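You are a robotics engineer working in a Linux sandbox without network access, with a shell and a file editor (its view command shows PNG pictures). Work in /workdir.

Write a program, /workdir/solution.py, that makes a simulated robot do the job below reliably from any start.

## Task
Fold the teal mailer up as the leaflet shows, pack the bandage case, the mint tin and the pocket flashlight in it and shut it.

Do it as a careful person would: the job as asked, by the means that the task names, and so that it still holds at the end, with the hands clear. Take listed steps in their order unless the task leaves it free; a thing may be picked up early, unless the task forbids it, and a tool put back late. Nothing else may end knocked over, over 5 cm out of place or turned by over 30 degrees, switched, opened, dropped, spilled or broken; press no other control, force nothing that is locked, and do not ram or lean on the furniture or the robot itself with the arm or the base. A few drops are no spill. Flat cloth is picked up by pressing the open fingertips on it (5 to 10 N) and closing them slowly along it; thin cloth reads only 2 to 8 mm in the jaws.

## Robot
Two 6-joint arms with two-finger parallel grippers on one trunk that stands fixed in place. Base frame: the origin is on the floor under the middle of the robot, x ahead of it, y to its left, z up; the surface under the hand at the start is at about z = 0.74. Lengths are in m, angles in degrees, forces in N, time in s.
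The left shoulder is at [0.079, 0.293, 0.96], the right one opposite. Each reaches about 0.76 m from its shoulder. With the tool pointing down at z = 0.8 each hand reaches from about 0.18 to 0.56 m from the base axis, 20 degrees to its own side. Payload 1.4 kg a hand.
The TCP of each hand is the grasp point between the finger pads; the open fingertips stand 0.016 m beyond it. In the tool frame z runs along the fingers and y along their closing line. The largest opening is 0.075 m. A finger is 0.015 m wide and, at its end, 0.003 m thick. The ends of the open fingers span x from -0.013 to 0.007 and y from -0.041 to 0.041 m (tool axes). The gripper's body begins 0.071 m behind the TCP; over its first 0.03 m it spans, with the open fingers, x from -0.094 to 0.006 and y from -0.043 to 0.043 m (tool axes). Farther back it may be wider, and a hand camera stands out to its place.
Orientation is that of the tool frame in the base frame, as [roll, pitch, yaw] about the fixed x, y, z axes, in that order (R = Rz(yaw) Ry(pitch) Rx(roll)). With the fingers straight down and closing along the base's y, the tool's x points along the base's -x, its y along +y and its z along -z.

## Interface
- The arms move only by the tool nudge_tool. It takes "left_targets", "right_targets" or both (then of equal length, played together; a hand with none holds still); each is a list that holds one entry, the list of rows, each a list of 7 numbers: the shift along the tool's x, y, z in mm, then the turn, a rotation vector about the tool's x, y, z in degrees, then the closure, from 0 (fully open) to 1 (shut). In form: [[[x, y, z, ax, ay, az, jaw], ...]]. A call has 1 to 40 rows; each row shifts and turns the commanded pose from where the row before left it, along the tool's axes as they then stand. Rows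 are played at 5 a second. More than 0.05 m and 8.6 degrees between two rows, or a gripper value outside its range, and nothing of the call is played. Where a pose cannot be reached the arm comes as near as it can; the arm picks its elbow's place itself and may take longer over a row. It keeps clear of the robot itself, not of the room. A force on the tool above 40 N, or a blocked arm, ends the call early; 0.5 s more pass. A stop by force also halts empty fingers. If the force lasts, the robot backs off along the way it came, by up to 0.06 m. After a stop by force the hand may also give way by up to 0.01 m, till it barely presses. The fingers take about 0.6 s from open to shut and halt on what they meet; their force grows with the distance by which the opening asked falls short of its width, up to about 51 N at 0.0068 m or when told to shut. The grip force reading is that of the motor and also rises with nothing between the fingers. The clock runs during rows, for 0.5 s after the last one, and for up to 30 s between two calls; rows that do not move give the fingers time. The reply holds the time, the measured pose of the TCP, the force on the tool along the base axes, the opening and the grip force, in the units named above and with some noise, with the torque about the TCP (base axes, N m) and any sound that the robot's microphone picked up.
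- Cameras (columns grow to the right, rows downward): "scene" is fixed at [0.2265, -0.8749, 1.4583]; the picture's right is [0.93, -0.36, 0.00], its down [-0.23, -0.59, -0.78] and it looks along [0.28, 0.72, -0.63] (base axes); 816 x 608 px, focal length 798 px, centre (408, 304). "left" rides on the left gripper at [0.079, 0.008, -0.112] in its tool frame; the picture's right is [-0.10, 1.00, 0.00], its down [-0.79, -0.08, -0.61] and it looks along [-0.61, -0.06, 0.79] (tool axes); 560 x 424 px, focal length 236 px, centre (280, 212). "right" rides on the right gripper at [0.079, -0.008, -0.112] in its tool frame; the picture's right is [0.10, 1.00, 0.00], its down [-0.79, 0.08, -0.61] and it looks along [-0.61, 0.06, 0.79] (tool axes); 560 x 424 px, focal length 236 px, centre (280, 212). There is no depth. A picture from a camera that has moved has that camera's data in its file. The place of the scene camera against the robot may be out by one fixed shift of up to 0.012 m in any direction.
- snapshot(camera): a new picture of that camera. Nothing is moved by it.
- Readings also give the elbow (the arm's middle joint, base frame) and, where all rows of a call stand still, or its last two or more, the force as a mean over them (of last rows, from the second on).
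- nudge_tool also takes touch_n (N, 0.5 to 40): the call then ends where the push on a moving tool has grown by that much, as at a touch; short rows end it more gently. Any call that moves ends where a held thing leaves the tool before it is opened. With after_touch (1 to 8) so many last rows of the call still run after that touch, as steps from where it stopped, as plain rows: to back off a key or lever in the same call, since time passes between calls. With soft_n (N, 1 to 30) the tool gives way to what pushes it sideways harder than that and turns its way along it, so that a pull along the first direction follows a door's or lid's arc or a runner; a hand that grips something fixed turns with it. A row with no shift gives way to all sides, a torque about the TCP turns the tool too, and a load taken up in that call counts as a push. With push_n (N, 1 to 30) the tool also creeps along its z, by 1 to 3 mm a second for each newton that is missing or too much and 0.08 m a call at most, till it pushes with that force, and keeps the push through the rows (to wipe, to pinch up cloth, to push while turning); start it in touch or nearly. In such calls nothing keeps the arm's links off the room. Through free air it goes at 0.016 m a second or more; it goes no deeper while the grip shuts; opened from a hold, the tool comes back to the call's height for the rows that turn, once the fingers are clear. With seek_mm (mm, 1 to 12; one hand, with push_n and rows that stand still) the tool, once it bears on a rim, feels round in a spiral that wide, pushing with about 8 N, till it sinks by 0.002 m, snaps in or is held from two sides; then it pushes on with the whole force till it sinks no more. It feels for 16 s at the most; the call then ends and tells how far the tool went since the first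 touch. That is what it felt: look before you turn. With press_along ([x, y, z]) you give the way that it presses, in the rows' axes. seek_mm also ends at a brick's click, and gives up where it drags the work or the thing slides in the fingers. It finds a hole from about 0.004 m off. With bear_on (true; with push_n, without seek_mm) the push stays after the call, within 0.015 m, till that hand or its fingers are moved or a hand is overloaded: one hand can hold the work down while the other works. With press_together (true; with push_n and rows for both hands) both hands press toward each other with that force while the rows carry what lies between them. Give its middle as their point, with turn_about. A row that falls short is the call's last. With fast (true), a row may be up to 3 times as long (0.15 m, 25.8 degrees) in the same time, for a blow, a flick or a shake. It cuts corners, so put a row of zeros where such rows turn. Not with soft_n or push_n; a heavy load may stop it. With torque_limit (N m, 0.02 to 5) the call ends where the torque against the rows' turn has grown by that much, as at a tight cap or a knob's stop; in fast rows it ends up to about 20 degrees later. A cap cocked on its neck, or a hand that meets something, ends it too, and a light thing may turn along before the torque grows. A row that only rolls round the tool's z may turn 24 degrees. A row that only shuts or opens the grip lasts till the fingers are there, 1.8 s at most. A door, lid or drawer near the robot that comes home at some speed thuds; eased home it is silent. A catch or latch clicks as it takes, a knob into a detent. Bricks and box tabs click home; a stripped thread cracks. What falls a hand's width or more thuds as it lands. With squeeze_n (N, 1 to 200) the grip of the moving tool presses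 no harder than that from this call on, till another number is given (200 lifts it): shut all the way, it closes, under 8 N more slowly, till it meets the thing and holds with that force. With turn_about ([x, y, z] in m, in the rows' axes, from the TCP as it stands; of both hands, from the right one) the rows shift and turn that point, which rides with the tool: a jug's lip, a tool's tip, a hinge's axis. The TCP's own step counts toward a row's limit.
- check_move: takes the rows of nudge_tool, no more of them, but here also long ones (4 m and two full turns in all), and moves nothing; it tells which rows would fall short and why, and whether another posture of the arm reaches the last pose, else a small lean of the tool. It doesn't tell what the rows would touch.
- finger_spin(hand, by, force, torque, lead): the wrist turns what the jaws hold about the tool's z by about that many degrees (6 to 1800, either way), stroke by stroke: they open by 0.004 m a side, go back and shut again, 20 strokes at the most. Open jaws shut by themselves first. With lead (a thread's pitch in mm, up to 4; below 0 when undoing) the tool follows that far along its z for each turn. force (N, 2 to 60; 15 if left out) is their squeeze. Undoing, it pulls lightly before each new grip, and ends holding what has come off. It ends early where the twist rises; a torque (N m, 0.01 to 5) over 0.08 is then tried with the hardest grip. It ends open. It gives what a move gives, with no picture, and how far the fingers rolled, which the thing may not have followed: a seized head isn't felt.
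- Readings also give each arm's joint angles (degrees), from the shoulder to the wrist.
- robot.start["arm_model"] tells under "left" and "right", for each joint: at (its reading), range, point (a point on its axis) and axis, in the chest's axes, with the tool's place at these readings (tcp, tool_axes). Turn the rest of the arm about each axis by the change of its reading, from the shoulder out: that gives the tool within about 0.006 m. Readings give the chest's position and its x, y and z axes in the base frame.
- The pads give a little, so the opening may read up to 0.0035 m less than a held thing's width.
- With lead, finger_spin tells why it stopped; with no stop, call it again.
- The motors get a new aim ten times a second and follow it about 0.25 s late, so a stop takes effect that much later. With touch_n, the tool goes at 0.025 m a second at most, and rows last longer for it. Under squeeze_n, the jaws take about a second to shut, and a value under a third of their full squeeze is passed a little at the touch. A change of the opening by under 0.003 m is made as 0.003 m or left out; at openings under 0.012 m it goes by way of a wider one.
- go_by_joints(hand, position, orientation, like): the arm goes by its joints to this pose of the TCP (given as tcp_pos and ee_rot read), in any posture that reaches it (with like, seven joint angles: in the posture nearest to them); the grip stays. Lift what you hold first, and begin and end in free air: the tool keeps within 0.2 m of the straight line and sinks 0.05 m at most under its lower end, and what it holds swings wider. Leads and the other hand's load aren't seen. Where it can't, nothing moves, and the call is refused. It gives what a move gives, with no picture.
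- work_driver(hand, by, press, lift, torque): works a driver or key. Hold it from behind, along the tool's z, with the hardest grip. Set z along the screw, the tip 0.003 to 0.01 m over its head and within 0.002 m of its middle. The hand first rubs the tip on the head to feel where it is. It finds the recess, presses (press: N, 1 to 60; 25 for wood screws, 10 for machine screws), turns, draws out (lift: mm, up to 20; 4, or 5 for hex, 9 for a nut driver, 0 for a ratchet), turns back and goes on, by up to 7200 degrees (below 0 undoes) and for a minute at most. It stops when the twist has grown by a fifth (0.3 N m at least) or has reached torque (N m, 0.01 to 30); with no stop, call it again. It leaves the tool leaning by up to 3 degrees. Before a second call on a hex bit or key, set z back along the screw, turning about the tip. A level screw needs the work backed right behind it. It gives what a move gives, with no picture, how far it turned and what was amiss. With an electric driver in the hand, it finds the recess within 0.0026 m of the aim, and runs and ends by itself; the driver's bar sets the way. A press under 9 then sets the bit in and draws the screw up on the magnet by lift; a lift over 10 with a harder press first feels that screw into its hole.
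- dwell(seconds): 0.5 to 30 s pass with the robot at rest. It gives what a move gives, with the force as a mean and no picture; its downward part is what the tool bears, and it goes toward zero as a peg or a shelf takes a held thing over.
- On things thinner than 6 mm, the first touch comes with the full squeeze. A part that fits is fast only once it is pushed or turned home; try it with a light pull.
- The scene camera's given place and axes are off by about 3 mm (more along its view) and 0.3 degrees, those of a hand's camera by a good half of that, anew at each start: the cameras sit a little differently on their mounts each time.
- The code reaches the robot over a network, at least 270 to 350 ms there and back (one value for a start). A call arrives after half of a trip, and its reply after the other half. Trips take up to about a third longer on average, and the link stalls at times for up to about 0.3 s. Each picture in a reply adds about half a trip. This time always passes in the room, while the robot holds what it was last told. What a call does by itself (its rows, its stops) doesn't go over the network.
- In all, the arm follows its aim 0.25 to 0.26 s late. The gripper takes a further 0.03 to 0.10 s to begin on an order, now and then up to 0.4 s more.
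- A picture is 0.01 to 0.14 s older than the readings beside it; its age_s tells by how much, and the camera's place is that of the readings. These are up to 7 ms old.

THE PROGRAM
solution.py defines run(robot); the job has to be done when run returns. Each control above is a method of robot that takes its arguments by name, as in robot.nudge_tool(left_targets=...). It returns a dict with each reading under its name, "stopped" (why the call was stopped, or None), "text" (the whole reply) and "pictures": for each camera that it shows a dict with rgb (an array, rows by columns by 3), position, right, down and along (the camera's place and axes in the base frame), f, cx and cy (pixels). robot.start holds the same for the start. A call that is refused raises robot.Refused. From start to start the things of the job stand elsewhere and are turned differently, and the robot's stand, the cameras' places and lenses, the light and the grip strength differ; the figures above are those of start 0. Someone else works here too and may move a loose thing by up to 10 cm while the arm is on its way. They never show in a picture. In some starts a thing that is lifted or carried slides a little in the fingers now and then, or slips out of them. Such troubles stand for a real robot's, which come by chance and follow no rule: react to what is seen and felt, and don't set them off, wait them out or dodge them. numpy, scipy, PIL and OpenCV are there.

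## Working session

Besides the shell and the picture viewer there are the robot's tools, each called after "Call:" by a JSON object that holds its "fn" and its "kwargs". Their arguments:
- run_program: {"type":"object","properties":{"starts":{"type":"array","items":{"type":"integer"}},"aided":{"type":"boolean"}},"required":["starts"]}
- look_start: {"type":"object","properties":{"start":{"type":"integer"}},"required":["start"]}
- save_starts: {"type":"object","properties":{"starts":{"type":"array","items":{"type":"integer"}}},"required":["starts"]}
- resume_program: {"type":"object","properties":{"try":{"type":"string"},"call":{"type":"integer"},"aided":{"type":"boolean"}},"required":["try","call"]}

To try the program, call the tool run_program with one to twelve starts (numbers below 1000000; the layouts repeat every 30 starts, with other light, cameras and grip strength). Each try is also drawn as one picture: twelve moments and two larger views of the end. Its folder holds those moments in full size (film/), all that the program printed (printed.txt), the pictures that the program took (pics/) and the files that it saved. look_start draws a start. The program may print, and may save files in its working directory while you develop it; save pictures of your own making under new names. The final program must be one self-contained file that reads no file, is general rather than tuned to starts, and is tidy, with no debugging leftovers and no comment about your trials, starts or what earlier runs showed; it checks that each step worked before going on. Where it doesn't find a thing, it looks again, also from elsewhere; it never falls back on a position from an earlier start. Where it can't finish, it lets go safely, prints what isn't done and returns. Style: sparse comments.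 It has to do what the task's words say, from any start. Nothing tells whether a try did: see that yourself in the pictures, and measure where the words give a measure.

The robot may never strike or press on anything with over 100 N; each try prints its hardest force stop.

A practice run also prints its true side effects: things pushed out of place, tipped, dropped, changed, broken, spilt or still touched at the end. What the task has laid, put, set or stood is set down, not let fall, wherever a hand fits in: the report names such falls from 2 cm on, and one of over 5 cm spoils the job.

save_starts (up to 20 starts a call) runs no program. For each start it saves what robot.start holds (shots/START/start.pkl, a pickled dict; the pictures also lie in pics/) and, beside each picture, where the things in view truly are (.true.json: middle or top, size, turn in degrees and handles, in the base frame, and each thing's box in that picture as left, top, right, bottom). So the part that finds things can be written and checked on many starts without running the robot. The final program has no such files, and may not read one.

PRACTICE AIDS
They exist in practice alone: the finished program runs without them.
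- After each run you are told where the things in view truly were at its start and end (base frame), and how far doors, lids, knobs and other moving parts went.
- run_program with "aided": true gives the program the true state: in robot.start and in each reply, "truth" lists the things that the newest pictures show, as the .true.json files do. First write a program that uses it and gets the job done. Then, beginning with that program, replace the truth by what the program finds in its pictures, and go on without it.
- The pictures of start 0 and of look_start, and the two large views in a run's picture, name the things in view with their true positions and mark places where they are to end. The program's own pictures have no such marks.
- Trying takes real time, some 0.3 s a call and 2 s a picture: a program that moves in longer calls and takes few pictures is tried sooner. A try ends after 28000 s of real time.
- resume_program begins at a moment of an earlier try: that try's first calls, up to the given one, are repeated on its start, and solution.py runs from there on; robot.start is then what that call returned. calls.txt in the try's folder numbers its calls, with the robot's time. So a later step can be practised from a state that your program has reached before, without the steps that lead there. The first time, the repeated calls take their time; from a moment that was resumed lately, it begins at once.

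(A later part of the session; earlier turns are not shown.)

```bash
cd /workdir; for d in runs/135_*; do echo "## $d"; grep -E "^  in |pinched (14|19|24)|^  press|^  gap|heard|STOP|out of reach" $d/log.txt | sed -n '1,40p' | cut -c1-130 | sed 's/the held thing left.*/HTL/'; done | head -220
```

```text
## runs/135_start123
STOP 32 row 6 (left hand): HTL
STOP 92 row 12 (right hand): the force on the tool passed its limit at 4
EXTRA 148 right hand out of reach, approached as far as the arm can row 7 (row 7: the arm would meet the other arm; short by 0.005
EXTRA 151 right hand out of reach, approached as far as the arm can row 2 (row 2: the arm would meet the other arm; short by 0.011
EXTRA 152 right hand out of reach, approached as far as the arm can row 1 (row 1: the arm would meet the other arm; short by 0.006
EXTRA 153 right hand out of reach, approached as far as the arm can row 1 (row 1: the arm would meet the other arm; short by 0.01 
EXTRA 154 right hand out of reach, approached as far as the arm can row 1 (row 1: the arm would meet the other arm; short by 0.009
EXTRA 155 right hand out of reach, approached as far as the arm can row 1 (row 1: the arm would meet the other arm; short by 0.022
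TROUBLE a pose is out of reach | T+12,+0,-0 t1 FW=7
  in (0,-7,1) 29.0 | T+9,+2,-0
  pinched 14 (96,-38,84) tab 96.8,2.7 o90.3 t62 g9.1/9 F1,-3,19 FW90 BW87
  gap 9.5 tab 95.1,3.2 o90.4 t57 g10.1/4 F0,-1,2 FW90 BW87
STOP 346 row 8 (right hand): HTL
EXTRA 348 heard click, click
  press 28 27.4 tab 96.7,0.6 o89.7 t81 g9.8/2 F-3,1,28 FW90 BW87
  press 31 30.1 tab 95.6,0.3 o89.6 t83 g13.3/0 F-4,1,28 FW90 BW87
  press 33 34.8 tab 96.4,-0.4 o89.6 t89 g13.3/0 F-4,1,32 FW90 BW87
  in (2,5,2) 25.2 | T+12,-0,+1
  pinched 14 (-97,-39,82) tab 96.8,2.6 o90.3 t62 g9.5/8 F1,-4,20 FW90 BW90
  gap 9.5 tab 96.7,2.7 o90.3 t61 g9.5/6 F-1,-1,3 FW90 BW90
  press 28 26.1 tab 96.9,1.7 o89.9 t71 g9.5/6 F-2,-4,27 FW90 BW90
EXTRA 378 heard click, click
  press 31 29.9 tab 96.9,0.6 o89.7 t80 g9.5/6 F-2,-4,30 FW90 BW90
  press 31 31.3 tab 96.8,-0.5 o89.6 t90 g14.0/0 F-3,-3,30 FW90 BW90
  press 33 34.8 tab 96.9,-0.5 o89.6 t90 g14.0/0 F-3,-2,33 FW90 BW90
## runs/135_start133
  in (0,-7,0) 28.1 | T+8,+6,+2
  pinched 14 (96,-39,83) tab 96.8,2.8 o90.4 t60 g8.6/23 F1,-3,18 FW90 BW86
  gap 9.5 tab 95.6,3.0 o90.3 t59 g9.8/1 F-0,-1,3 FW90 BW90
EXTRA 284 heard click, click
  press 31 30.0 tab 95.7,0.4 o89.6 t82 g13.2/0 F-4,-1,27 FW90 BW90
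  press 33 35.0 tab 95.8,-0.2 o89.5 t88 g13.2/0 F-5,-1,30 FW90 BW90
  in (3,3,2) 30.7 | T+12,+3,+1
  pinched 14 (-102,-39,83) tab 96.9,2.8 o90.4 t60 g8.9/34 F2,-4,22 FW90 BW88
  gap 9.5 tab 95.7,3.0 o90.4 t59 g10.1/3 F1,-2,4 FW90 BW88
EXTRA 311 heard click, click
  press 31 28.7 tab 96.9,-0.1 o89.6 t87 g13.7/0 F-1,-3,30 FW90 BW89
  press 33 32.2 tab 96.8,-0.7 o89.6 t92 g13.7/0 F-2,-2,31 FW90 BW89
## runs/135_start137
  in (4,-5,2) 30.3 | T-4,-3,-1
  pinched 14 (101,-39,85) tab 96.9,1.6 o90.3 t71 g8.9/28 F1,-5,23 FW90 BW87
  gap 9.5 tab 96.0,2.1 o90.3 t67 g10.0/1 F1,-2,3 FW90 BW88
EXTRA 276 heard click, click
  press 31 27.1 tab 96.8,-0.6 o89.6 t91 g13.7/0 F-1,-4,32 FW90 BW89
  press 33 28.3 tab 96.8,-0.6 o89.6 t91 g13.7/0 F-1,-3,33 FW90 BW90
  in (1,6,1) 30.0 | T-0,-5,+0
  pinched 14 (-98,-38,82) tab 92.1,3.8 o90.4 t52 g12.9/5 F-0,-3,20 FW90 BW88
  pinched 19 (-99,-38,80) tab 96.8,2.8 o90.3 t61 g8.9/7 F0,-4,25 FW90 BW88
  gap 9.5 tab 95.4,3.1 o90.4 t58 g10.4/3 F0,-2,3 FW90 BW88
EXTRA 302 heard click, click
  press 31 30.0 tab 96.8,0.2 o89.6 t84 g12.6/0 F-2,-1,27 FW90 BW89
  press 33 35.0 tab 96.8,-0.6 o89.6 t91 g12.2/0 F-3,-1,30 FW90 BW89
## runs/135_start140
  in (1,-4,1) 27.3 | T+0,-5,-1
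  pinched 14 (98,-37,87) tab 96.8,2.8 o90.4 t60 g8.7/28 F3,-4,23 FW90 BW86
  gap 9.5 tab 96.9,2.7 o90.3 t61 g8.4/59 F1,-2,5 FW90 BW88
  gap 9.8 tab 95.9,3.0 o90.4 t58 g9.6/4 F1,-0,0 FW90 BW89
EXTRA 272 heard click, click
  press 31 28.4 tab 96.9,-0.6 o89.6 t91 g13.5/0 F-2,-2,30 FW90 BW90
  press 33 31.7 tab 96.9,-0.7 o89.6 t91 g13.5/0 F-0,-1,33 FW90 BW90
  in (0,6,2) 29.7 | T+4,-6,-1
  pinched 14 (-97,-38,83) tab 96.7,2.9 o90.4 t59 g9.0/6 F-0,-3,21 FW90 BW88
  gap 9.5 tab 96.8,2.8 o90.4 t60 g9.3/3 F0,-1,3 FW90 BW88
  press 28 26.3 tab 96.8,1.0 o89.8 t77 g9.3/4 F-2,-3,26 FW90 BW88
EXTRA 299 heard click, click
  press 31 31.0 tab 96.9,0.5 o89.7 t82 g9.3/4 F-2,-3,29 FW90 BW89
  press 31 32.7 tab 96.3,-0.6 o89.6 t91 g14.1/0 F-2,-1,31 FW90 BW89
  press 33 34.8 tab 96.3,-0.6 o89.6 t91 g14.1/0 F-2,-2,32 FW90 BW89
## runs/135_start141
  in (3,-4,4) 27.0 | T-10,-7,-0
  pinched 14 (100,-38,87) tab 96.7,2.5 o90.3 t63 g9.1/8 F1,-3,24 FW90 BW85
  gap 9.5 tab 96.7,2.4 o90.3 t64 g9.4/5 F1,-2,4 FW90 BW85
EXTRA 309 heard click, click
  press 31 25.0 tab 96.8,-0.7 o89.6 t92 g13.7/0 F-0,-3,30 FW90 BW85
  press 33 27.8 tab 96.8,-0.7 o89.6 t92 g13.7/0 F-0,-2,33 FW90 BW85
  in (4,6,4) 24.6 | T-3,-9,-1 t1
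  pinched 14 (-95,-41,80) tab 96.8,2.6 o90.3 t62 g9.1/10 F0,-3,20 FW90 BW88
  gap 9.5 tab 96.2,2.8 o90.3 t60 g9.8/1 F0,-1,2 FW90 BW88
EXTRA 338 heard click, click
  press 31 30.0 tab 95.7,0.3 o89.6 t83 g13.2/0 F-3,-2,27 FW90 BW88
  press 33 35.0 tab 96.9,-0.4 o89.6 t89 g13.0/0 F-5,-2,30 FW90 BW88
## runs/135_start143
  in (2,-4,5) 25.5 | T-0,+2,+0
  pinched 14 (99,-37,84) tab 96.8,2.7 o90.3 t61 g8.7/14 F2,-4,23 FW89 BW86
STOP 293 row 3 (right hand): HTL
  gap 9.5 tab 95.7,3.0 o90.4 t58 g10.3/3 F0,-2,4 FW89 BW90
EXTRA 295 heard click, click
  press 31 29.9 tab 96.8,-0.0 o89.6 t86 g13.7/0 F-3,-1,29 FW89 BW90
  press 33 33.8 tab 96.6,-0.6 o89.6 t90 g13.7/0 F-3,-2,33 FW89 BW90
  in (1,5,1) 25.5 | T+2,+1,+1
  pinched 14 (-97,-38,82) tab 96.9,2.7 o90.3 t61 g9.1/8 F0,-2,19 FW90 BW88
  gap 9.5 tab 96.8,2.8 o90.3 t61 g9.5/3 F-1,-1,2 FW90 BW88
EXTRA 322 heard click, click
  press 31 30.0 tab 96.8,-0.6 o89.6 t91 g14.8/0 F-2,-1,29 FW90 BW89
  press 33 33.8 tab 96.8,-0.6 o89.6 t91 g14.8/0 F-2,-0,32 FW90 BW89
## runs/135_start146
  in (-0,-6,1) 30.2 | T-2,-0,+0
  pinched 14 (98,-37,84) tab 96.5,3.1 o90.4 t57 g9.2/14 F1,-3,19 FW89 BW87
  gap 9.5 tab 95.6,3.0 o90.4 t58 g10.0/3 F-1,-0,3 FW89 BW91
STOP 283 row 8 (right hand): HTL
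EXTRA 283 heard click, click
  press 31 30.0 tab 95.7,0.3 o89.6 t84 g12.4/0 F-4,1,29 FW89 BW91
  press 33 34.0 tab 96.0,-0.5 o89.6 t90 g12.4/0 F-4,2,32 FW89 BW91
  in (1,4,2) 28.2 | T+2,-0,+1
  pinched 14 (-99,-39,82) tab 96.9,2.8 o90.4 t60 g9.3/8 F1,-3,20 FW89 BW90
  gap 9.5 tab 96.9,2.7 o90.3 t61 g9.3/6 F1,-2,2 FW89 BW90
  press 28 26.3 tab 96.9,1.3 o89.8 t75 g9.3/6 F-2,-2,27 FW89 BW90
EXTRA 312 heard click, click
  press 31 30.8 tab 96.9,0.6 o89.7 t80 g9.3/6 F-2,-2,30 FW89 BW90
  press 31 31.9 tab 96.4,-0.7 o89.6 t92 g14.2/0 F-2,-1,30 FW89 BW90
  press 33 34.5 tab 96.4,-0.7 o89.6 t92 g14.3/0 F-2,-1,33 FW89 BW90
## runs/135_start147
  in (4,-4,7) 26.6 | T-9,-1,-2
EXTRA 254 heard click, click
  pinched 14 (98,-38,83) tab 96.9,0.4 o90.2 t82 g9.0/26 F1,-4,22 FW89 BW89
  gap 9.5 tab 96.9,0.6 o90.1 t80 g9.0/27 F-0,-1,3 FW89 BW91
  press 31 26.4 tab 96.8,-0.7 o89.7 t92 g14.3/1 F-0,-2,31 FW89 BW91
  press 33 28.3 tab 96.8,-0.7 o89.7 t92 g14.3/0 F-0,-3,33 FW89 BW91
  in (1,6,0) 29.7 | T-8,-4,+2
  pinched 14 (-99,-38,83) tab 96.8,2.5 o90.3 t63 g9.2/13 F2,-3,20 FW89 BW90
  gap 9.5 tab 96.8,2.5 o90.3 t63 g9.2/8 F1,-2,3 FW89 BW90
EXTRA 283 heard click, click
  press 28 27.0 tab 96.9,0.6 o89.7 t80 g9.2/8 F-1,-1,28 FW89 BW90
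  press 31 29.7 tab 96.6,-0.6 o89.7 t90 g14.3/0 F-1,-1,31 FW89 BW90
  press 33 32.0 tab 96.9,-0.6 o89.6 t91 g14.3/0 F-2,-1,32 FW89 BW90
## runs/135_start148
  in (1,-4,4) 25.0 | T-4,+7,+2
  pinched 14 (97,-39,83) tab 96.7,2.7 o90.3 t61 g9.0/7 F2,-4,21 FW91 BW86
  gap 9.5 tab 95.8,3.0 o90.4 t58 g9.7/4 F1,-1,1 FW91 BW90
STOP 291 row 3 (right hand): HTL
  press 28 26.0 tab 96.9,1.6 o89.9 t72 g9.4/2 F-3,-2,28 FW91 BW90
  press 31 29.3 tab 96.9,0.8 o89.7 t79 g9.5/3 F-2,-2,28 FW91 BW90
EXTRA 295 heard click, click
  press 34 34.3 tab 96.9,0.5 o89.7 t81 g9.5/3 F-2,-1,32 FW91 BW90
  press 31 33.2 tab 95.7,0.1 o89.6 t85 g13.1/0 F-4,-1,30 FW91 BW90
  press 33 35.8 tab 96.1,-0.4 o89.6 t89 g13.1/0 F-3,-1,33 FW91 BW90
  in (2,6,1) 30.4 | T-1,+6,+2
  pinched 14 (-100,-38,84) tab 96.8,2.6 o90.3 t62 g9.2/13 F1,-4,20 FW91 BW88
  gap 9.5 tab 96.9,2.5 o90.3 t63 g8.3/55 F1,-2,4 FW91 BW88
  gap 9.8 tab 95.5,3.0 o90.4 t58 g10.1/3 F1,-2,1 FW91 BW88
STOP 323 row 5 (left hand): HTL
EXTRA 324 heard click, click
  press 31 29.2 tab 95.7,0.1 o89.6 t85 g12.2/0 F-3,-1,29 FW91 BW89
  press 33 33.2 tab 96.6,-0.5 o89.6 t90 g12.2/0 F-3,-0,32 FW91 BW89
## runs/135_start149
  in (2,-4,-0) 29.5 | T+9,-2,-2
  pinched 14 (100,-38,85) tab 96.8,2.9 o90.4 t60 g9.0/10 F1,-3,19 FW89 BW86
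STOP 271 row 3 (right hand): HTL
  gap 9.5 tab 95.5,3.0 o90.4 t58 g10.3/3 F1,-3,5 FW89 BW89
EXTRA 273 heard click, click
  press 31 28.8 tab 96.9,-0.3 o89.6 t88 g13.7/0 F-1,-3,30 FW89 BW90
  press 33 32.0 tab 96.9,-0.5 o89.6 t90 g13.7/0 F-2,-1,33 FW89 BW90
  in (3,5,2) 26.8 | T+12,-4,+0
  pinched 14 (-96,-40,83) tab 96.8,2.1 o90.3 t67 g8.8/29 F1,-4,22 FW89 BW88
  gap 9.5 tab 96.8,2.0 o90.3 t67 g9.4/7 F-0,-2,4 FW89 BW88
EXTRA 301 heard click, click
  press 31 29.6 tab 96.8,0.1 o89.6 t85 g14.8/0 F-3,-2,27 FW89 BW88
  press 33 34.6 tab 96.8,-0.6 o89.6 t90 g14.8/0 F-3,-2,32 FW89 BW88
## runs/135_start95
  in (6,-3,4) 25.6 | T-8,+7,+1
  pinched 14 (99,-40,86) tab 96.7,2.7 o90.3 t61 g9.0/10 F2,-4,23 FW89 BW86
STOP 295 row 3 (right hand): HTL
STOP 296 row 1 (right hand): HTL
STOP 297 row 2 (right hand): HTL
  gap 9.5 tab 96.9,2.9 o90.4 t59 g9.0/18 F-1,-4,7 FW89 BW90
  press 28 23.5 tab 96.9,1.2 o89.8 t75 g9.7/7 F-1,-4,28 FW89 BW90
  press 31 27.0 tab 96.9,0.8 o89.7 t79 g9.7/8 F-2,-2,30 FW89 BW90
EXTRA 302 heard click, click
  press 34 31.1 tab 96.9,0.5 o89.7 t81 g9.7/8 F-1,-3,33 FW89 BW90
  press 31 29.2 tab 96.9,-0.6 o89.6 t90 g13.7/0 F-2,-4,31 FW89 BW90
  press 33 31.3 tab 96.9,-0.6 o89.6 t90 g13.7/0 F-3,-1,33 FW89 BW90
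STOP 322 row 3 (left hand): HTL
  in (2,5,1) 22.0 | T-3,+6,+4
STOP 329 row 7 (left hand): the force on the tool passed its limit at 42 
  in (3,4,4) 21.2 | T+4,+3,+1
  pinched 14 (-96,-38,81) tab 102.4,6.7 o32.2 t53 g3.2/5 F1,-1,21 FW88 BW91
  in (-0,7,1) 19.8 | T+2,+6,+2
  pinched 14 (-101,-34,82) tab 111.5,48.1 o8.7 t44 g2.9/9 F1,-2,18 FW89 BW91
## runs/135_start98
  in (1,-4,-2) 29.2 | T-5,+6,+2
  pinched 14 (99,-39,83) tab 92.7,3.7 o90.4 t53 g12.2/5 F1,-2,19 FW90 BW87
  pinched 19 (99,-39,82) tab 96.8,2.8 o90.4 t60 g9.0/7 F0,-2,22 FW90 BW87
STOP 262 row 3 (right hand): HTL
  gap 9.5 tab 96.8,3.1 o90.4 t58 g8.3/47 F-1,-2,6 FW90 BW87
STOP 265 row 3 (right hand): HTL
  gap 9.8 tab 95.8,3.0 o90.4 t58 g10.3/4 F0,-1,3 FW90 BW87
STOP 267 row 7 (right hand): HTL
EXTRA 268 heard click, click
  press 31 30.0 tab 95.7,0.5 o89.6 t82 g13.9/0 F-3,2,28 FW90 BW87
  press 33 35.0 tab 96.8,-0.3 o89.6 t88 g13.7/0 F-4,3,31 FW90 BW87
  in (1,5,1) 29.9 | T+1,+5,+2
  pinched 14 (-101,-37,85) tab 96.8,2.7 o90.3 t62 g9.2/10 F1,-4,24 FW90 BW90
  gap 9.5 tab 97.0,2.7 o90.3 t62 g8.5/46 F0,-2,4 FW90 BW90
  gap 9.8 tab 94.9,3.1 o90.4 t57 g10.4/3 F0,-1,2 FW90 BW90
STOP 296 row 6 (left hand): HTL
EXTRA 296 heard click, click
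  press 31 30.0 tab 96.8,-0.5 o89.6 t90 g12.4/0 F-2,2,29 FW90 BW90
EXTRA 299 left hand out of reach, approached as far as the arm can row 1 (row 1: the arm would meet the robot's body; short by 0.0
EXTRA 300 left hand out of reach, approached as far as the arm can row 1 (row 1: the arm would meet the robot's body; short by 0.0
TROUBLE a pose is out of reach | T+2,+5,+1 LFE=90 LIW=90 LWT=90
EXTRA 301 left hand out of reach, approached as far as the arm can row 1 (row 1: the arm would meet the robot's body; short by 0.0
a pose is out of reach | T+2,+5,+1
```

```bash
cd /workdir; grep -rhoE "the held thing left the tool; the commanded p[^|']{20,250}" runs/*/log.txt runs/*/printed.txt 2>/dev/null | sort | uniq -c | sort -rn | head -5; grep -rhoE "passed its limit at [^|']{20,300}" runs/*/log.txt runs/*/printed.txt 2>/dev/null | cut -c1-300| sort | uniq -c | sort -rn | head -5; cat dev/ex.py | head -40; grep -hE "out of reach, appr" runs/1[0-3]*/log.txt | sed -E 's/.*\(row [0-9]+: ([^;]*);.*/\1/' | sort | uniq -c; sed -n '/CK 111/,/CK 17/p' runs/135_start123/log.txt | cut -c1-170 | head -60
```

```text
      3 the held thing left the tool; the commanded pose is now the measured one
     17 passed its limit at 40 N (the readings are from after the stop); the commanded pose is now the measured one
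      8 passed its limit at 42 N (the readings are from after the stop); the commanded pose is now the measured one
      3 passed its limit at 43 N (the readings are from after the stop); the commanded pose is now the measured one
      2 passed its limit at 49 N (the readings are from after the stop); the commanded pose is now the measured one
      2 passed its limit at 44 N (the readings are from after the stop); the commanded pose is now the measured one
import numpy as np
from scipy.spatial.transform import Rotation
ray=lambda a:np.array([np.cos(np.radians(a)),np.sin(np.radians(a))])
class X:
    def __init__(s,robot,yaw,jaws):
        s.r=robot;s.last=robot.start;s.jaw=jaws;s.T={}
        s.R={h:Rotation.from_euler('xyz',robot.start[h+'_ee_rot'],degrees=True).as_matrix() for h in('left','right')}
        s.B=Rotation.from_euler('z',yaw,degrees=True).as_matrix()
    def mv(s,h,d=(0,0,0),gap=None,n=3,hold=5,w=(0,0,0),**k):
        if gap is not None: s.jaw[h]=1-gap/75
        row=[*map(float,s.R[h].T@s.B@np.array(d)/n),*map(float,s.R[h].T@s.B@np.array(w)/n),s.jaw[h]]
        s.last=s.r.nudge_tool(**{h+'_targets':[[row]*n+[[0,0,0,0,0,0,s.jaw[h]]]*hold]},**k)
    def st(s,tag):
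        for c in('scene','left','right'):
            for t in s.r.snapshot(camera=c).get('truth') or []: s.T[t['name'].replace('teal mailer ','')]=t
        g=lambda n:s.T.get(n,{}).get('now',0);o,t,i=g('right outer wall'),g('right wall top'),g('right inner wall')
        p=np.array([103.2,1.25])+71.1*ray(o)+6.8*ray(o+t)+72.9*ray(o+t+i);r=s.last
        print(f"{tag:14} tab {p[0]:.1f},{p[1]:.1f} o{o} t{t} FW{g('front wall')} BW{g('back wall')} FE{g('right front ear')} z{s.T['right front ear']['centre'][2]} BE{g('right back ear')} g{r['right_opening']*1000:.1f}/{r['right_gripper_force']:.0f}",(np.array(r.get('right_mean force',r['right_contact_force']))@s.B).round(0),r.get('heard',''),r['stopped'] or '')
     31 the arm would meet the other arm
      3 the arm would meet the robot's body
```

```bash
cd /workdir; cat > solution.py <<'E'
import numpy as np
def run(robot):
    def show(tag,r):
        print(tag,[np.round(np.array(r[h+'_tcp_pos'])*1000,1).tolist() for h in('left','right')],r['right_contact_force'],r['stopped'],[(k[:5],v) for k,v in r.items() if 'out of reach' in k])
    show('start',robot.start)
    r=robot.nudge_tool(right_targets=[[[0,40,0,0,0,0,0]]*7]);show('toward',r)
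    r=robot.nudge_tool(right_targets=[[[0,20,0,0,0,0,0]]]);show('again',r)
    r=robot.nudge_tool(right_targets=[[[0,20,-20,0,0,0,0]]]);show('slant',r)
    r=robot.nudge_tool(right_targets=[[[0,-40,0,0,0,0,0]]*3]);show('back',r)
    r=robot.nudge_tool(right_targets=[[[0,0,40,0,0,0,0]]*5+[[0,0,10,0,0,0,0]]*5+[[0,0,0,0,0,0,0]]*3]);show('press',r)
    r=robot.nudge_tool(left_targets=[[[0,0,40,0,0,0,0]]*3+[[0,-40,0,0,0,0,0]]*2]);show('left near',r)
    r=robot.nudge_tool(right_targets=[[[0,20,0,0,0,0,0]]*8]);show('slide',r)
    r=robot.dwell(seconds=1);show('dwell',r)
    r=robot.nudge_tool(right_targets=[[[0,-20,-20,0,0,0,0]]*4]);show('up',r)
E
```

```text
(no output)
```

Call:
{"fn": "run_program", "kwargs": {"starts": [0]}}

```text
start 0: the program ran to its end; ended at 15 s after 9 calls; force stops 0; side effects: none; picture: runs/136_start0/film.png
truly, at the start (base frame, m): teal mailer middle [0.404, -0.029, 0.741], turned -96.0 degrees; bandage case middle [0.353, 0.295, 0.748], turned 60.0 degrees; teal mailer inside top [0.408, -0.029, 0.743], turned -96.0 degrees; mint tin middle [0.558, 0.266, 0.748], turned 144.0 degrees; pocket flashlight middle [0.424, -0.342, 0.748], turned -22.0 degrees; teal mailer left front ear middle [0.323, 0.108, 0.741], turned to -0.0 degrees (shut 90.0, open 0.0); teal mailer left wall top middle [0.424, 0.148, 0.741], turned to 0.0 degrees (shut 90.0, open 0.0); teal mailer left inner wall middle [0.428, 0.186, 0.741], turned to 0.0 degrees (shut 90.0, open 0.0); teal mailer left outer wall middle [0.42, 0.109, 0.741], turned to 0.0 degrees (shut 90.0, open 0.0); teal mailer right front ear middle [0.295, -0.145, 0.741], turned to -0.0 degrees (shut 90.0, open 0.0); teal mailer front wall middle [0.308, -0.018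, 0.741], turned to 0.0 degrees (shut 90.0, open 0.0); teal mailer right outer wall middle [0.389, -0.167, 0.741], turned to 0.0 degrees (shut 90.0, open 0.0); teal mailer right wall top middle [0.385, -0.206, 0.741], turned to 0.0 degrees (shut 90.0, open 0.0); teal mailer left back ear middle [0.513, 0.087, 0.741], turned to 0.0 degrees (shut 90.0, open 0.0); teal mailer right inner wall middle [0.38, -0.244, 0.741], turned to 0.0 degrees (shut 90.0, open 0.0); teal mailer right back ear middle [0.485, -0.166, 0.741], turned to 0.0 degrees (shut 90.0, open 0.0)
truly, at the end (base frame, m): teal mailer middle [0.404, -0.02, 0.742], turned -97.0 degrees; bandage case middle [0.353, 0.295, 0.748], turned 60.0 degrees; teal mailer inside top [0.408, -0.021, 0.743], turned -97.0 degrees; mint tin middle [0.558, 0.266, 0.748], turned 144.0 degrees; pocket flashlight middle [0.424, -0.342, 0.748], turned -22.0 degrees; teal mailer right front ear middle [0.294, -0.136, 0.741], turned to -0.0 degrees (shut 90.0, open 0.0); teal mailer right outer wall middle [0.388, -0.159, 0.742], turned to 0.0 degrees (shut 90.0, open 0.0); teal mailer left front ear middle [0.324, 0.117, 0.742], turned to 0.0 degrees (shut 90.0, open 0.0); teal mailer right wall top middle [0.384, -0.197, 0.742], turned to -0.0 degrees (shut 90.0, open 0.0); teal mailer left outer wall middle [0.42, 0.118, 0.742], turned to -0.0 degrees (shut 90.0, open 0.0); teal mailer right inner wall middle [0.379, -0.235, 0.742], turned to -0.0 degrees (shut 90.0, open 0.0); teal mailer left wall top middle [0.425, 0.156, 0.742], turned to -0.0 degrees (shut 90.0, open 0.0); teal mailer front wall middle [0.308, -0.009, 0.742], turned to 0.0 degrees (shut 90.0, open 0.0); teal mailer left inner wall middle [0.429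, 0.194, 0.742], turned to -0.0 degrees (shut 90.0, open 0.0); teal mailer right back ear middle [0.484, -0.158, 0.742], turned to 0.0 degrees (shut 90.0, open 0.0); teal mailer left back ear middle [0.514, 0.095, 0.742], turned to 0.0 degrees (shut 90.0, open 0.0)
truly, parts that move: teal mailer left front ear turns from 90 (shut) to 0 (open) degrees: -0 at the start, -0 to -0 on the way, 0 at the end; teal mailer left wall top turns from 90 (shut) to 0 (open) degrees: 0 at the start, 0 to 0 on the way, -0 at the end; teal mailer left inner wall turns from 90 (shut) to 0 (open) degrees: 0 at the start, 0 to 0 on the way, -0 at the end; teal mailer left outer wall turns from 90 (shut) to 0 (open) degrees: 0 at the start, 0 to 0 on the way, -0 at the end; teal mailer right front ear turns from 90 (shut) to 0 (open) degrees: -0 at the start, -0 to -0 on the way, -0 at the end; teal mailer front wall turns from 90 (shut) to 0 (open) degrees: 0 at the start, 0 to 0 on the way, 0 at the end; teal mailer right outer wall turns from 90 (shut) to 0 (open) degrees: 0 at the start, 0 to 0 on the way, 0 at the end; teal mailer right wall top turns from 90 (shut) to 0 (open) degrees: 0 at the start, 0 to 0 on the way, -0 at the end
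start [[354.3, 169.8, 951.8], [317.3, -99.9, 977.3]] [0.8, 0.5, -0.6] None []
toward [[354.3, 170.1, 951.8], [315.9, 9.6, 979.9]] [-4.1, -4.2, -2.0] None [('right', 'row 3 (row 3: joint 4 at its end (1 is at the shoulder); short by 0.008 m and 0.0 degrees)')]
again [[354.4, 170.1, 951.8], [315.1, 17.4, 977.6]] [-2.8, -3.8, -1.9] None [('right', 'row 1 (row 1: joint 4 at its end (1 is at the shoulder); short by 0.011 m and 0.0 degrees)')]
slant [[354.3, 170.0, 951.8], [315.3, 19.6, 978.9]] [-2.8, -2.1, -1.9] None [('right', 'row 1 (row 1: joint 4 at its end (1 is at the shoulder); short by 0.027 m and 0.0 degrees)')]
back [[354.3, 169.9, 951.8], [314.9, -95.8, 972.6]] [2.5, 2.1, 1.4] None []
press [[354.4, 170.1, 951.8], [319.3, -90.8, 758.8]] [-2.0, -1.2, 21.7] None []
left near [[353.4, 91.5, 833.3], [319.3, -90.8, 758.8]] [-1.1, 0.1, 21.1] None []
slide [[353.2, 90.7, 833.3], [318.5, -76.8, 759.6]] [-0.5, -9.5, 19.4] None [('right', 'row 3 (row 3: the arm would meet the other arm; short by 0.021 m and 0.0 degrees)')]
dwell [[353.3, 90.7, 833.3], [318.5, -76.7, 759.6]] [0.5, -10.0, 20.6] None []
up [[353.4, 90.6, 833.3], [320.1, -133.5, 802.3]] [1.4, 1.3, -0.8] None []
```

```bash
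cd /workdir; grep -nE "out of reach, appr" runs/1[0-3]*/log.txt | cut -d: -f1 | uniq -c; grep -n "" runs/135_start123/log.txt | sed -n '/fold the front wall/,/shift the blank/p' | cut -c1-200 | head -80
```

```text
      1 runs/108_start106/log.txt
     24 runs/118_start82/log.txt
      6 runs/135_start123/log.txt
      3 runs/135_start98/log.txt
56:== fold the front wall 81 cpu15
57:CK 81 fold the front 138s
58:look 84 glance 0.0% (430,-1,-89)  | T+10,-0,-1
59:  pry 0.4 57.3 (0,-104,-1) | T+10,-0,+0
60:  pry 0.52 63.3 (-0,-95,-2) | T+11,-0,+0
61:STOP 92 row 12 (right hand): the force on the tool passed its limit at 4
62:TROUBLE stopped in row 12 (right hand): the force on the t | T+12,-0,+0 FW=21
63:  anchor left (1,-1,1)
64:  anchor right (1,2,9)
65:look 100 achieve 0.1% (430,-1,-89)  | T+23,-3,+0 FW=5
66:CK 100 fold the front 177s
67:look 103 glance 0.0% (430,-1,-89)  | T+23,-3,+0
68:  pry 0.4 59.4 (1,-108,3) | T+22,-3,+0
69:  pried 27 35.7 (-2,-4,2) | T+20,-3,+0 t1 FW=1
70:TROUBLE the front wall slipped | T+20,-3,+0 t1
71:look 114 achieve 0.7% (430,-1,-89)  | T+31,-1,-1 FW=5
72:CK 114 fold the front 221s
73:look 117 glance 0.4% (431,-1,-89)  | T+30,-1,-1
74:  pry 0.4 58.0 (1,-107,7) | T+28,-1,-1
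75:  pry 0.52 59.4 (0,-100,7) | T+29,-1,-1
76:  pried 27 38.8 (-2,-7,-4) | T+28,-1,-1 t1 FW=1
77:TROUBLE the front wall slipped | T+28,-1,-1 t1
78:  searched 0.0166 0.0 (457,-1,-89)
79:look 132 achieve 0.0% (457,-1,-89)  | T+9,-2,-1 FW=6
80:CK 132 fold the front 273s
81:  stroke (0, 1) 50 (457,-1,-89) (429,0,-90)
82:look 135 stroke 0.1% (457,-1,-89)  | T+9,-2,-1
83:  slid (9,-1,1) (7,0,0)
84:look 141 stroke 0.1% (429,0,-90)  | T+8,-1,-0
85:look 144 glance 0.0% (428,-0,-90)  | T+9,-1,-0
86:  pry 0.4 61.5 (2,-103,-4) | T+10,-1,-0
87:EXTRA 148 right hand out of reach, approached as far as the arm can row 7 (row 7: the arm would meet the other arm; short by 0.005 m and 1.0 degrees)
88:EXTRA 148 the right forearm leant on something, up to 5 N 
89:EXTRA 149 the right forearm leant on something, up to 15 N 
90:  pried 27 56.7 (3,-0,9) | T+9,-1,-0 FW=30
91:EXTRA 151 right hand out of reach, approached as far as the arm can row 2 (row 2: the arm would meet the other arm; short by 0.011 m and 0.0 degrees)
92:EXTRA 152 right hand out of reach, approached as far as the arm can row 1 (row 1: the arm would meet the other arm; short by 0.006 m and 5.0 degrees)
93:EXTRA 152 the right forearm leant on something, up to 4 N 
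94:EXTRA 153 right hand out of reach, approached as far as the arm can row 1 (row 1: the arm would meet the other arm; short by 0.01 m and 6.0 degrees)
95:EXTRA 154 right hand out of reach, approached as far as the arm can row 1 (row 1: the arm would meet the other arm; short by 0.009 m and 6.0 degrees)
96:EXTRA 155 right hand out of reach, approached as far as the arm can row 1 (row 1: the arm would meet the other arm; short by 0.022 m and 3.0 degrees)
97:TROUBLE a pose is out of reach | T+12,+0,-0 t1 FW=7
98:EXTRA 156 the right forearm leant on something, up to 10 N 
99:  anchor right (-9,11,81)
100:  scan front 0.174 (10) 0.93092346
101:look 162 achieve 0.0% (429,0,-90) front=8 | T+11,-0,-0 FW=10
102:CK 162 fold the front 338s
103:CK 162 pried 338s
104:look 166 glance 0.2% (429,1,-90)  | T+11,-1,-0
105:  under (55,58) (8,-3,1) | T+12,+0,-0 FW=59
106:  flat (48,163) | T+12,-1,-0 FW=162 LFE=-79 RFE=-79
107:look 176 achieve 0.0% (432,2,-90) front=96 lfe=-42 rfe=-43 | T+9,-2,-0 FW=97 LFE=-45 RFE=-45
108:== shift the blank 176 cpu22
```

```bash
cd /workdir; grep -E "^EXTRA" runs/1[0-3]*/log.txt | grep -vE "heard click|out of reach" | sed -E 's/EXTRA [0-9]+//' | cut -c1-150 | sort | uniq -c | sort -rn | head -30; cat src/e_items.py
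```

```text
      2 runs/122_start76/log.txt: heard thud
      1 runs/135_start123/log.txt: the right forearm leant on something, up to 5 N 
      1 runs/135_start123/log.txt: the right forearm leant on something, up to 4 N 
      1 runs/135_start123/log.txt: the right forearm leant on something, up to 15 N 
      1 runs/135_start123/log.txt: the right forearm leant on something, up to 10 N 
      1 runs/121_start76/log.txt: heard thud
SLOTS={'bandage case':7,'mint tin':-50,'pocket flashlight':57}
FINGER=np.array([(6,0,16),(-4,2.5,16),(-25,6,-8),(6,6,-8),(-50,13,-30),(6,13,-30),(-94,21,-52),(-44,24,-60),(6,24,-60)])
BODY=np.vstack([grid((-94,-44,6),(-43,0,43),(-95,-71)),grid((-80,-10),(-32,32),(-200,-140)),grid((40,76,100),(-18,18),(-133,-109))])
def hand_points(goal):
    finger=FINGER+V(0,(1-goal.jaw)*37.5,0);return np.vstack([BODY,finger,finger*V(1,-1,1)])@goal.R.T+goal.p
def nearest(A,B): return np.linalg.norm(A[:,None]-B,axis=-1).min(initial=999)
def slant_at(x): return -9*np.sign(x)*(abs(x)>30)
def level(a): return V(*ray(a),0)
def item_points(item,pose): return posed(border(rectangle(ITEMS[item][1]/2,ITEMS[item][2]/2,ITEM_HEIGHT),14)[0],pose)
class Grip:
    """A hold on an item: the fingers lean along it by tilt and across it by slant; turn is from its long side."""
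    def __init__(s,turn,tilt,slant=0): s.turn,s.tilt,s.slant=turn,tilt,slant
    def at(s,pose,up=0,jaw=1,press=0,slant=None):
        ahead=level(pose[2]+s.turn);slant=s.slant if slant is None else slant
        along=(ahead*sind(s.tilt)-UP*cosd(s.tilt))*cosd(slant)+np.cross(UP,ahead)*sind(slant)
        return aim(posed((0,0,up),pose)-6*ahead,along,ahead,jaw,F=-press*UP)
class Packer(Folder):
    """Finding, moving and packing the items."""
    def leaflet_gap(s,X):
        Q=(X-posed((0,0,0),s.leaflet))@Rz(s.leaflet[2]);x,y,z=np.moveaxis(Q,-1,0)
        d=np.stack([-x,x-424,z*cosd(60)-y*sind(60),y-160])
        return (np.linalg.norm(np.maximum(d,0),axis=0)+np.minimum(d.max(0),0)).min(-1)
    def room(s,h,goal,item=None):
        """The least of a goal's margins to the joints' limits, the robot, the table and the things on it."""
        P=hand_points(goal)
        card=card_points(s.angles());things=[posed(card[card[:,2]>8],s.box())]+[item_points(*other) for other in s.items.items() if other[0]!=item]
        return min(2*s.margin(h,goal)-4,np.minimum(np.maximum(P[:,0]-166,P[:,2]-872),P[:,0]-130).min(),P[:len(BODY),2].min()-TABLE-8,s.leaflet_gap(P)-20,nearest(P,np.vstack(things))-14)
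    def hand_for(s,item): return 'left' if s.items[item][1]>s.box()[1] else 'right'
    def best_grip(s,h,item,packing,spare=0):
        pose=s.items[item];turns=(0,180) if packing or ITEMS[item][1]>62 else (0,90,180,270)
        grips=[Grip(turn,tilt,slant) for turn in turns for tilt in((26,) if packing else(-25,-10,10,26,42)) for slant in(0,-12,12)]
        def score(grip):
            room=min(s.room(h,grip.at(pose,up,0),item) for up in(0,105 if packing else 55))
            return min(room,20)-abs(grip.slant)/2-abs(grip.tilt-15)/10-grip.turn%180/30 if room>spare else -99
        score,grip=max(((score(grip),grip) for grip in grips),key=lambda pair:pair[0])
        return grip if score>-99 else None
    def lookout(s,h,x,y,yaw,jaw=1): return Goal((x,-y*SIDE[h],TABLE+240),Rz(yaw*SIDE[h])@DOWN,jaw)
    def hunt(s,names,views=()):
        """Look for items from one place after another until each shows well; failing that, take its best sighting."""
        best=dict.fromkeys(names,.5)
        for place in(None,(300,290,0,0),(330,380,25),(330,200,-35,0),(400,300,0),(270,420,-20,0),(300,130,0),(260,330,60,0)):
            if place:
                s.move({h:[s.goal(h).slack().but(UP*max(0,TABLE+200-s.goal(h).p[2])),s.lookout(h,*place)] for h in HANDS},step=45);views=s.look(*CAMERAS)
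            for item in names:
                pose,score=find_item(views,item);s.log('  item',item,pose,float(score),s.item_error(item,pose))
                if score>best[item]: best[item],s.items[item]=score,pose
            names=[item for item in names if best[item]<.72]
            if not names: return
        lost=[item for item in names if best[item]==.5]
        if lost: raise Trouble('cannot find the '+' or the '.join(lost))
    def travel(s,h,goal,height,**options):
        now=s.goal(h).slack();top=TABLE+height
        s.move({h:[now.but(UP*max(0,top-now.tip()[2])),goal.but(UP*max(0,top-goal.tip()[2])),goal]},step=40,**options)
    def sight(s,h,item,hover):
        """Bring the hand over an item and look again until it lies where it is expected."""
        for _ in range(4):
            before=s.items[item];s.travel(h,hover(),120);views=s.look(h,search=False);pose,score=find_item(views,item);s.log('  sight',item,pose,float(score),s.item_error(item,pose))
            if score<.55: s.hunt([item]);pose=s.items[item]
            pose[2]=before[2]+wrap(pose[2]-before[2],180);s.items[item]=pose
            if norm(pose-before)<22: return s.travel(h,hover(),120) if score<.55 else None
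        raise Trouble(f'cannot get a good look at the {item}')
    def pick(s,h,item,packing):
        def hover():
            s.grip=s.best_grip(h,item,packing)
            if s.grip is None: raise Trouble(f'no grip on the {item}')
            return s.grip.at(s.items[item],55,0)
        s.sight(h,item,hover);s.grasp(h,item,s.grip,s.items[item]);return s.grip
    def grasp(s,h,item,grip,pose,play=26):
        width=ITEMS[item][1 if grip.turn%180 else 2];jaw=max(0,1-(width+play)/75)
        s.move({h:[grip.at(pose,25,jaw)]});s.settle(h,2.5);s.move({h:[grip.at(pose,up,jaw) for up in(16,10,6,3,1)]+[grip.at(pose,0,jaw,2)]},hold=1);s.log('  down',grip.__dict__,s.lag(h),s.force(h))
        if s.lag(h)[2]<-19: raise Trouble(f'a finger stands on the {item}')
        s.move({h:[grip.at(pose,0,1-width/75,1),grip.at(pose)]},hold=2,squeeze_n=22)
        if abs(s.opening(h)-width)>7: s.log('  width',s.opening(h));raise Trouble(f'missed the {item}')
        s.move({h:[grip.at(pose,12),grip.at(pose,28)]},step=12,carrying=True);s.log('  picked',s.opening(h),s.lag(h),s.item_error(item,pose))
    def set_back(s,h,item,grip):
        """If the hand still holds the item, return it to where it lay."""
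        if s.goal(h).jaw==1 and s.opening(h)>12: s.travel(h,grip.at(s.items[item],40),105);s.put(h,item,grip,s.items[item])
    def put(s,h,item,grip,pose,slant=None,floor=0):
        def P(up,jaw=1,press=0): return grip.at(pose,floor+up,jaw,press,slant)
        width=s.opening(h)
        if width<12: raise Trouble(f'lost the {item}')
        s.move({h:[P(24)]},step=20);s.settle(h,2,3);s.move({h:[P(8),P(3),P(0,press=3)]},step=8,hold=1);s.log('  put',s.lag(h),s.force(h),s.opening(h))
        if s.lag(h)[2]<-34: raise Trouble(f'the {item} caught on something')
        jaw=1-(width+9)/75;s.move({h:[P(0,jaw,1),P(0,jaw),P(0,jaw),P(20,jaw)]},step=10);s.move({h:[P(110,jaw)]});s.items[item]=V(*pose)
    def pull(s,h,item):
        """Draw an item that is out of reach nearer with the fingertips."""
        base=s.chain[h].points[0]
        def P(up,tilt,roll,back=0,F=(0,0,0)):
            ahead=level(heading(s.items[item][:2]-base[:2]));plate=ahead*cosd(tilt)+UP*sind(tilt)
            plate=plate*cosd(roll)+np.cross(UP,ahead)*sind(roll)
            return aim(posed((0,0,ITEM_HEIGHT+up),s.items[item])-ahead*(back+6),ahead*sind(tilt)-UP*cosd(tilt),plate,F=F)
        def stance():
            for option in grid(range(10,76,5),(0,-60,60,-90,90)):
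                if min(s.room(h,P(up,*option),item) for up in(-4,30))>2: return option
            raise Trouble(f'cannot reach the {item}')
        s.sight(h,item,lambda:P(30,*stance(),back=25).but(jaw=0));option=stance();ahead=unit(V(*s.items[item][:2]-base[:2],0))
        back=np.clip(norm(s.items[item][:2]-base[:2])-430,-120,170);F=-5*UP-2.5*ahead*np.sign(back);s.log('  pull',option,back)
        s.move({h:[P(25,*option),P(12,*option)]});s.settle(h,2.5)
        s.move({h:[P(6,*option),P(2,*option),P(0,*option),P(0,*option,F=-5*UP),P(0,*option,5*np.sign(back),F),P(0,*option,back,F),P(0,*option,back),P(50,*option,back)]},step=12)
        s.items[item]=s.items[item]-V(*ahead[:2]*back,0)
    def free_spot(s,h,item,busy):
        spots=grid(np.arange(340,560,15),np.arange(150,545,15)*-SIDE[h],[TABLE]);out=spots-s.chain[h].points[0]
        gaps=[np.linalg.norm(spots[:,None]-busy,axis=-1).min(1)-25-ITEMS[item][1]/2,s.leaflet_gap(spots[:,None])-110,490-np.hypot(*out[:,:2].T)]
        gaps+=[np.hypot(*(spots[:,:2]-pose[:2]).T)-100 for other,pose in s.items.items() if other!=item]
        i=(np.minimum(np.min(gaps,0),10)-np.hypot(*(spots[:,:2]-s.items[item][:2]).T)/25).argmax()
        return V(*spots[i,:2],heading(out[i]))
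    def shift(s,item,busy):
        """Move an item to a free place where it is easy to pick up."""
        h=s.hand_for(item)
        if s.best_grip(h,item,False) is None: s.pull(h,item);s.sight(h,item,lambda:Grip(0,26).at((*s.items[item][:2],0),70,0));return
        grip=s.pick(h,item,False);spot=s.free_spot(h,item,busy)-V(0,0,grip.turn);s.log('  spot',spot)
        try: s.move({h:[grip.at(spot,30)]},step=25,carrying=True);s.put(h,item,grip,spot)
        except Trouble: s.set_back(h,item,grip);raise
    def see_inside(s,h,item):
        """Note the item as packed if the hand's camera shows it on the box's floor."""
        view=s.look(h)[0];_,length,width=ITEMS[item]
        for hull in view.blobs(item):
            P=(np.array([view.ground(pixel,14) for pixel in hull[:,0]])-posed((0,0,0),s.box()))@Rz(s.box()[2]);share=cv2.contourArea(np.float32(P[:,:2]))/length/width
            s.log('  inside',P.mean(0),share)
            if share>.55 and(abs(P.mean(0)[:2])<(90,48)).all(): s.packed.add(item);s.items.pop(item,None)
        return item in s.packed
    def look_inside(s,item):
        for h in HANDS:
            s.park();s.travel(h,s.at(h,(35,-20,125),lean(20),jaw=0),125)
            if s.see_inside(h,item): return h
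    def straighten(s,h,item):
        """An item that has slipped into the box is set down in its place, if the fingers fit round it."""
        pose,score=find_item(s.look(h),item)
        if score<.25: return
        x,y=(pose-s.box())[:2]@Rz(s.box()[2])[:2,:2];skew=wrap(pose[2]-s.box()[2]-90,180);s.log('  straighten',V(x,y,skew),float(score))
        if abs(x)+ITEMS[item][2]/2>84 or abs(y)>22 or abs(skew)>25: return
        grip=Grip(0,26,slant_at(x));pose[2]=s.box()[2]+90+skew;s.move({h:[grip.at(pose,up,1-(ITEMS[item][2]+14)/75) for up in(110,70)]});s.glance(h)
        s.grasp(h,item,grip,pose,14);s.put(h,item,grip,V(*posed((SLOTS[item],2,0),s.box())[:2],s.box()[2]+90),slant_at(SLOTS[item]),CARD)
    def pack(s,item):
        h=s.hand_for(item);grip=s.pick(h,item,True);slant=slant_at(SLOTS[item])
        def slot(x=SLOTS[item],y=2): return V(*posed((x,y,0),s.box())[:2],s.box()[2]+90-grip.turn)
        way=[grip.at(s.items[item],105),grip.at(slot(235*SIDE[h],-15),105,slant=0),grip.at(slot(y=-8),100,slant=slant)]
        try:
            s.move({h:way},step=25,carrying=True);s.glance(h);s.move({h:[grip.at(slot(),80,slant=slant)]},carrying=True)
            s.put(h,item,grip,slot(),slant,CARD)
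        except Trouble: s.set_back(h,item,grip);raise
        if not s.see_inside(h,item): raise Trouble(f'the {item} is not in the box')
```

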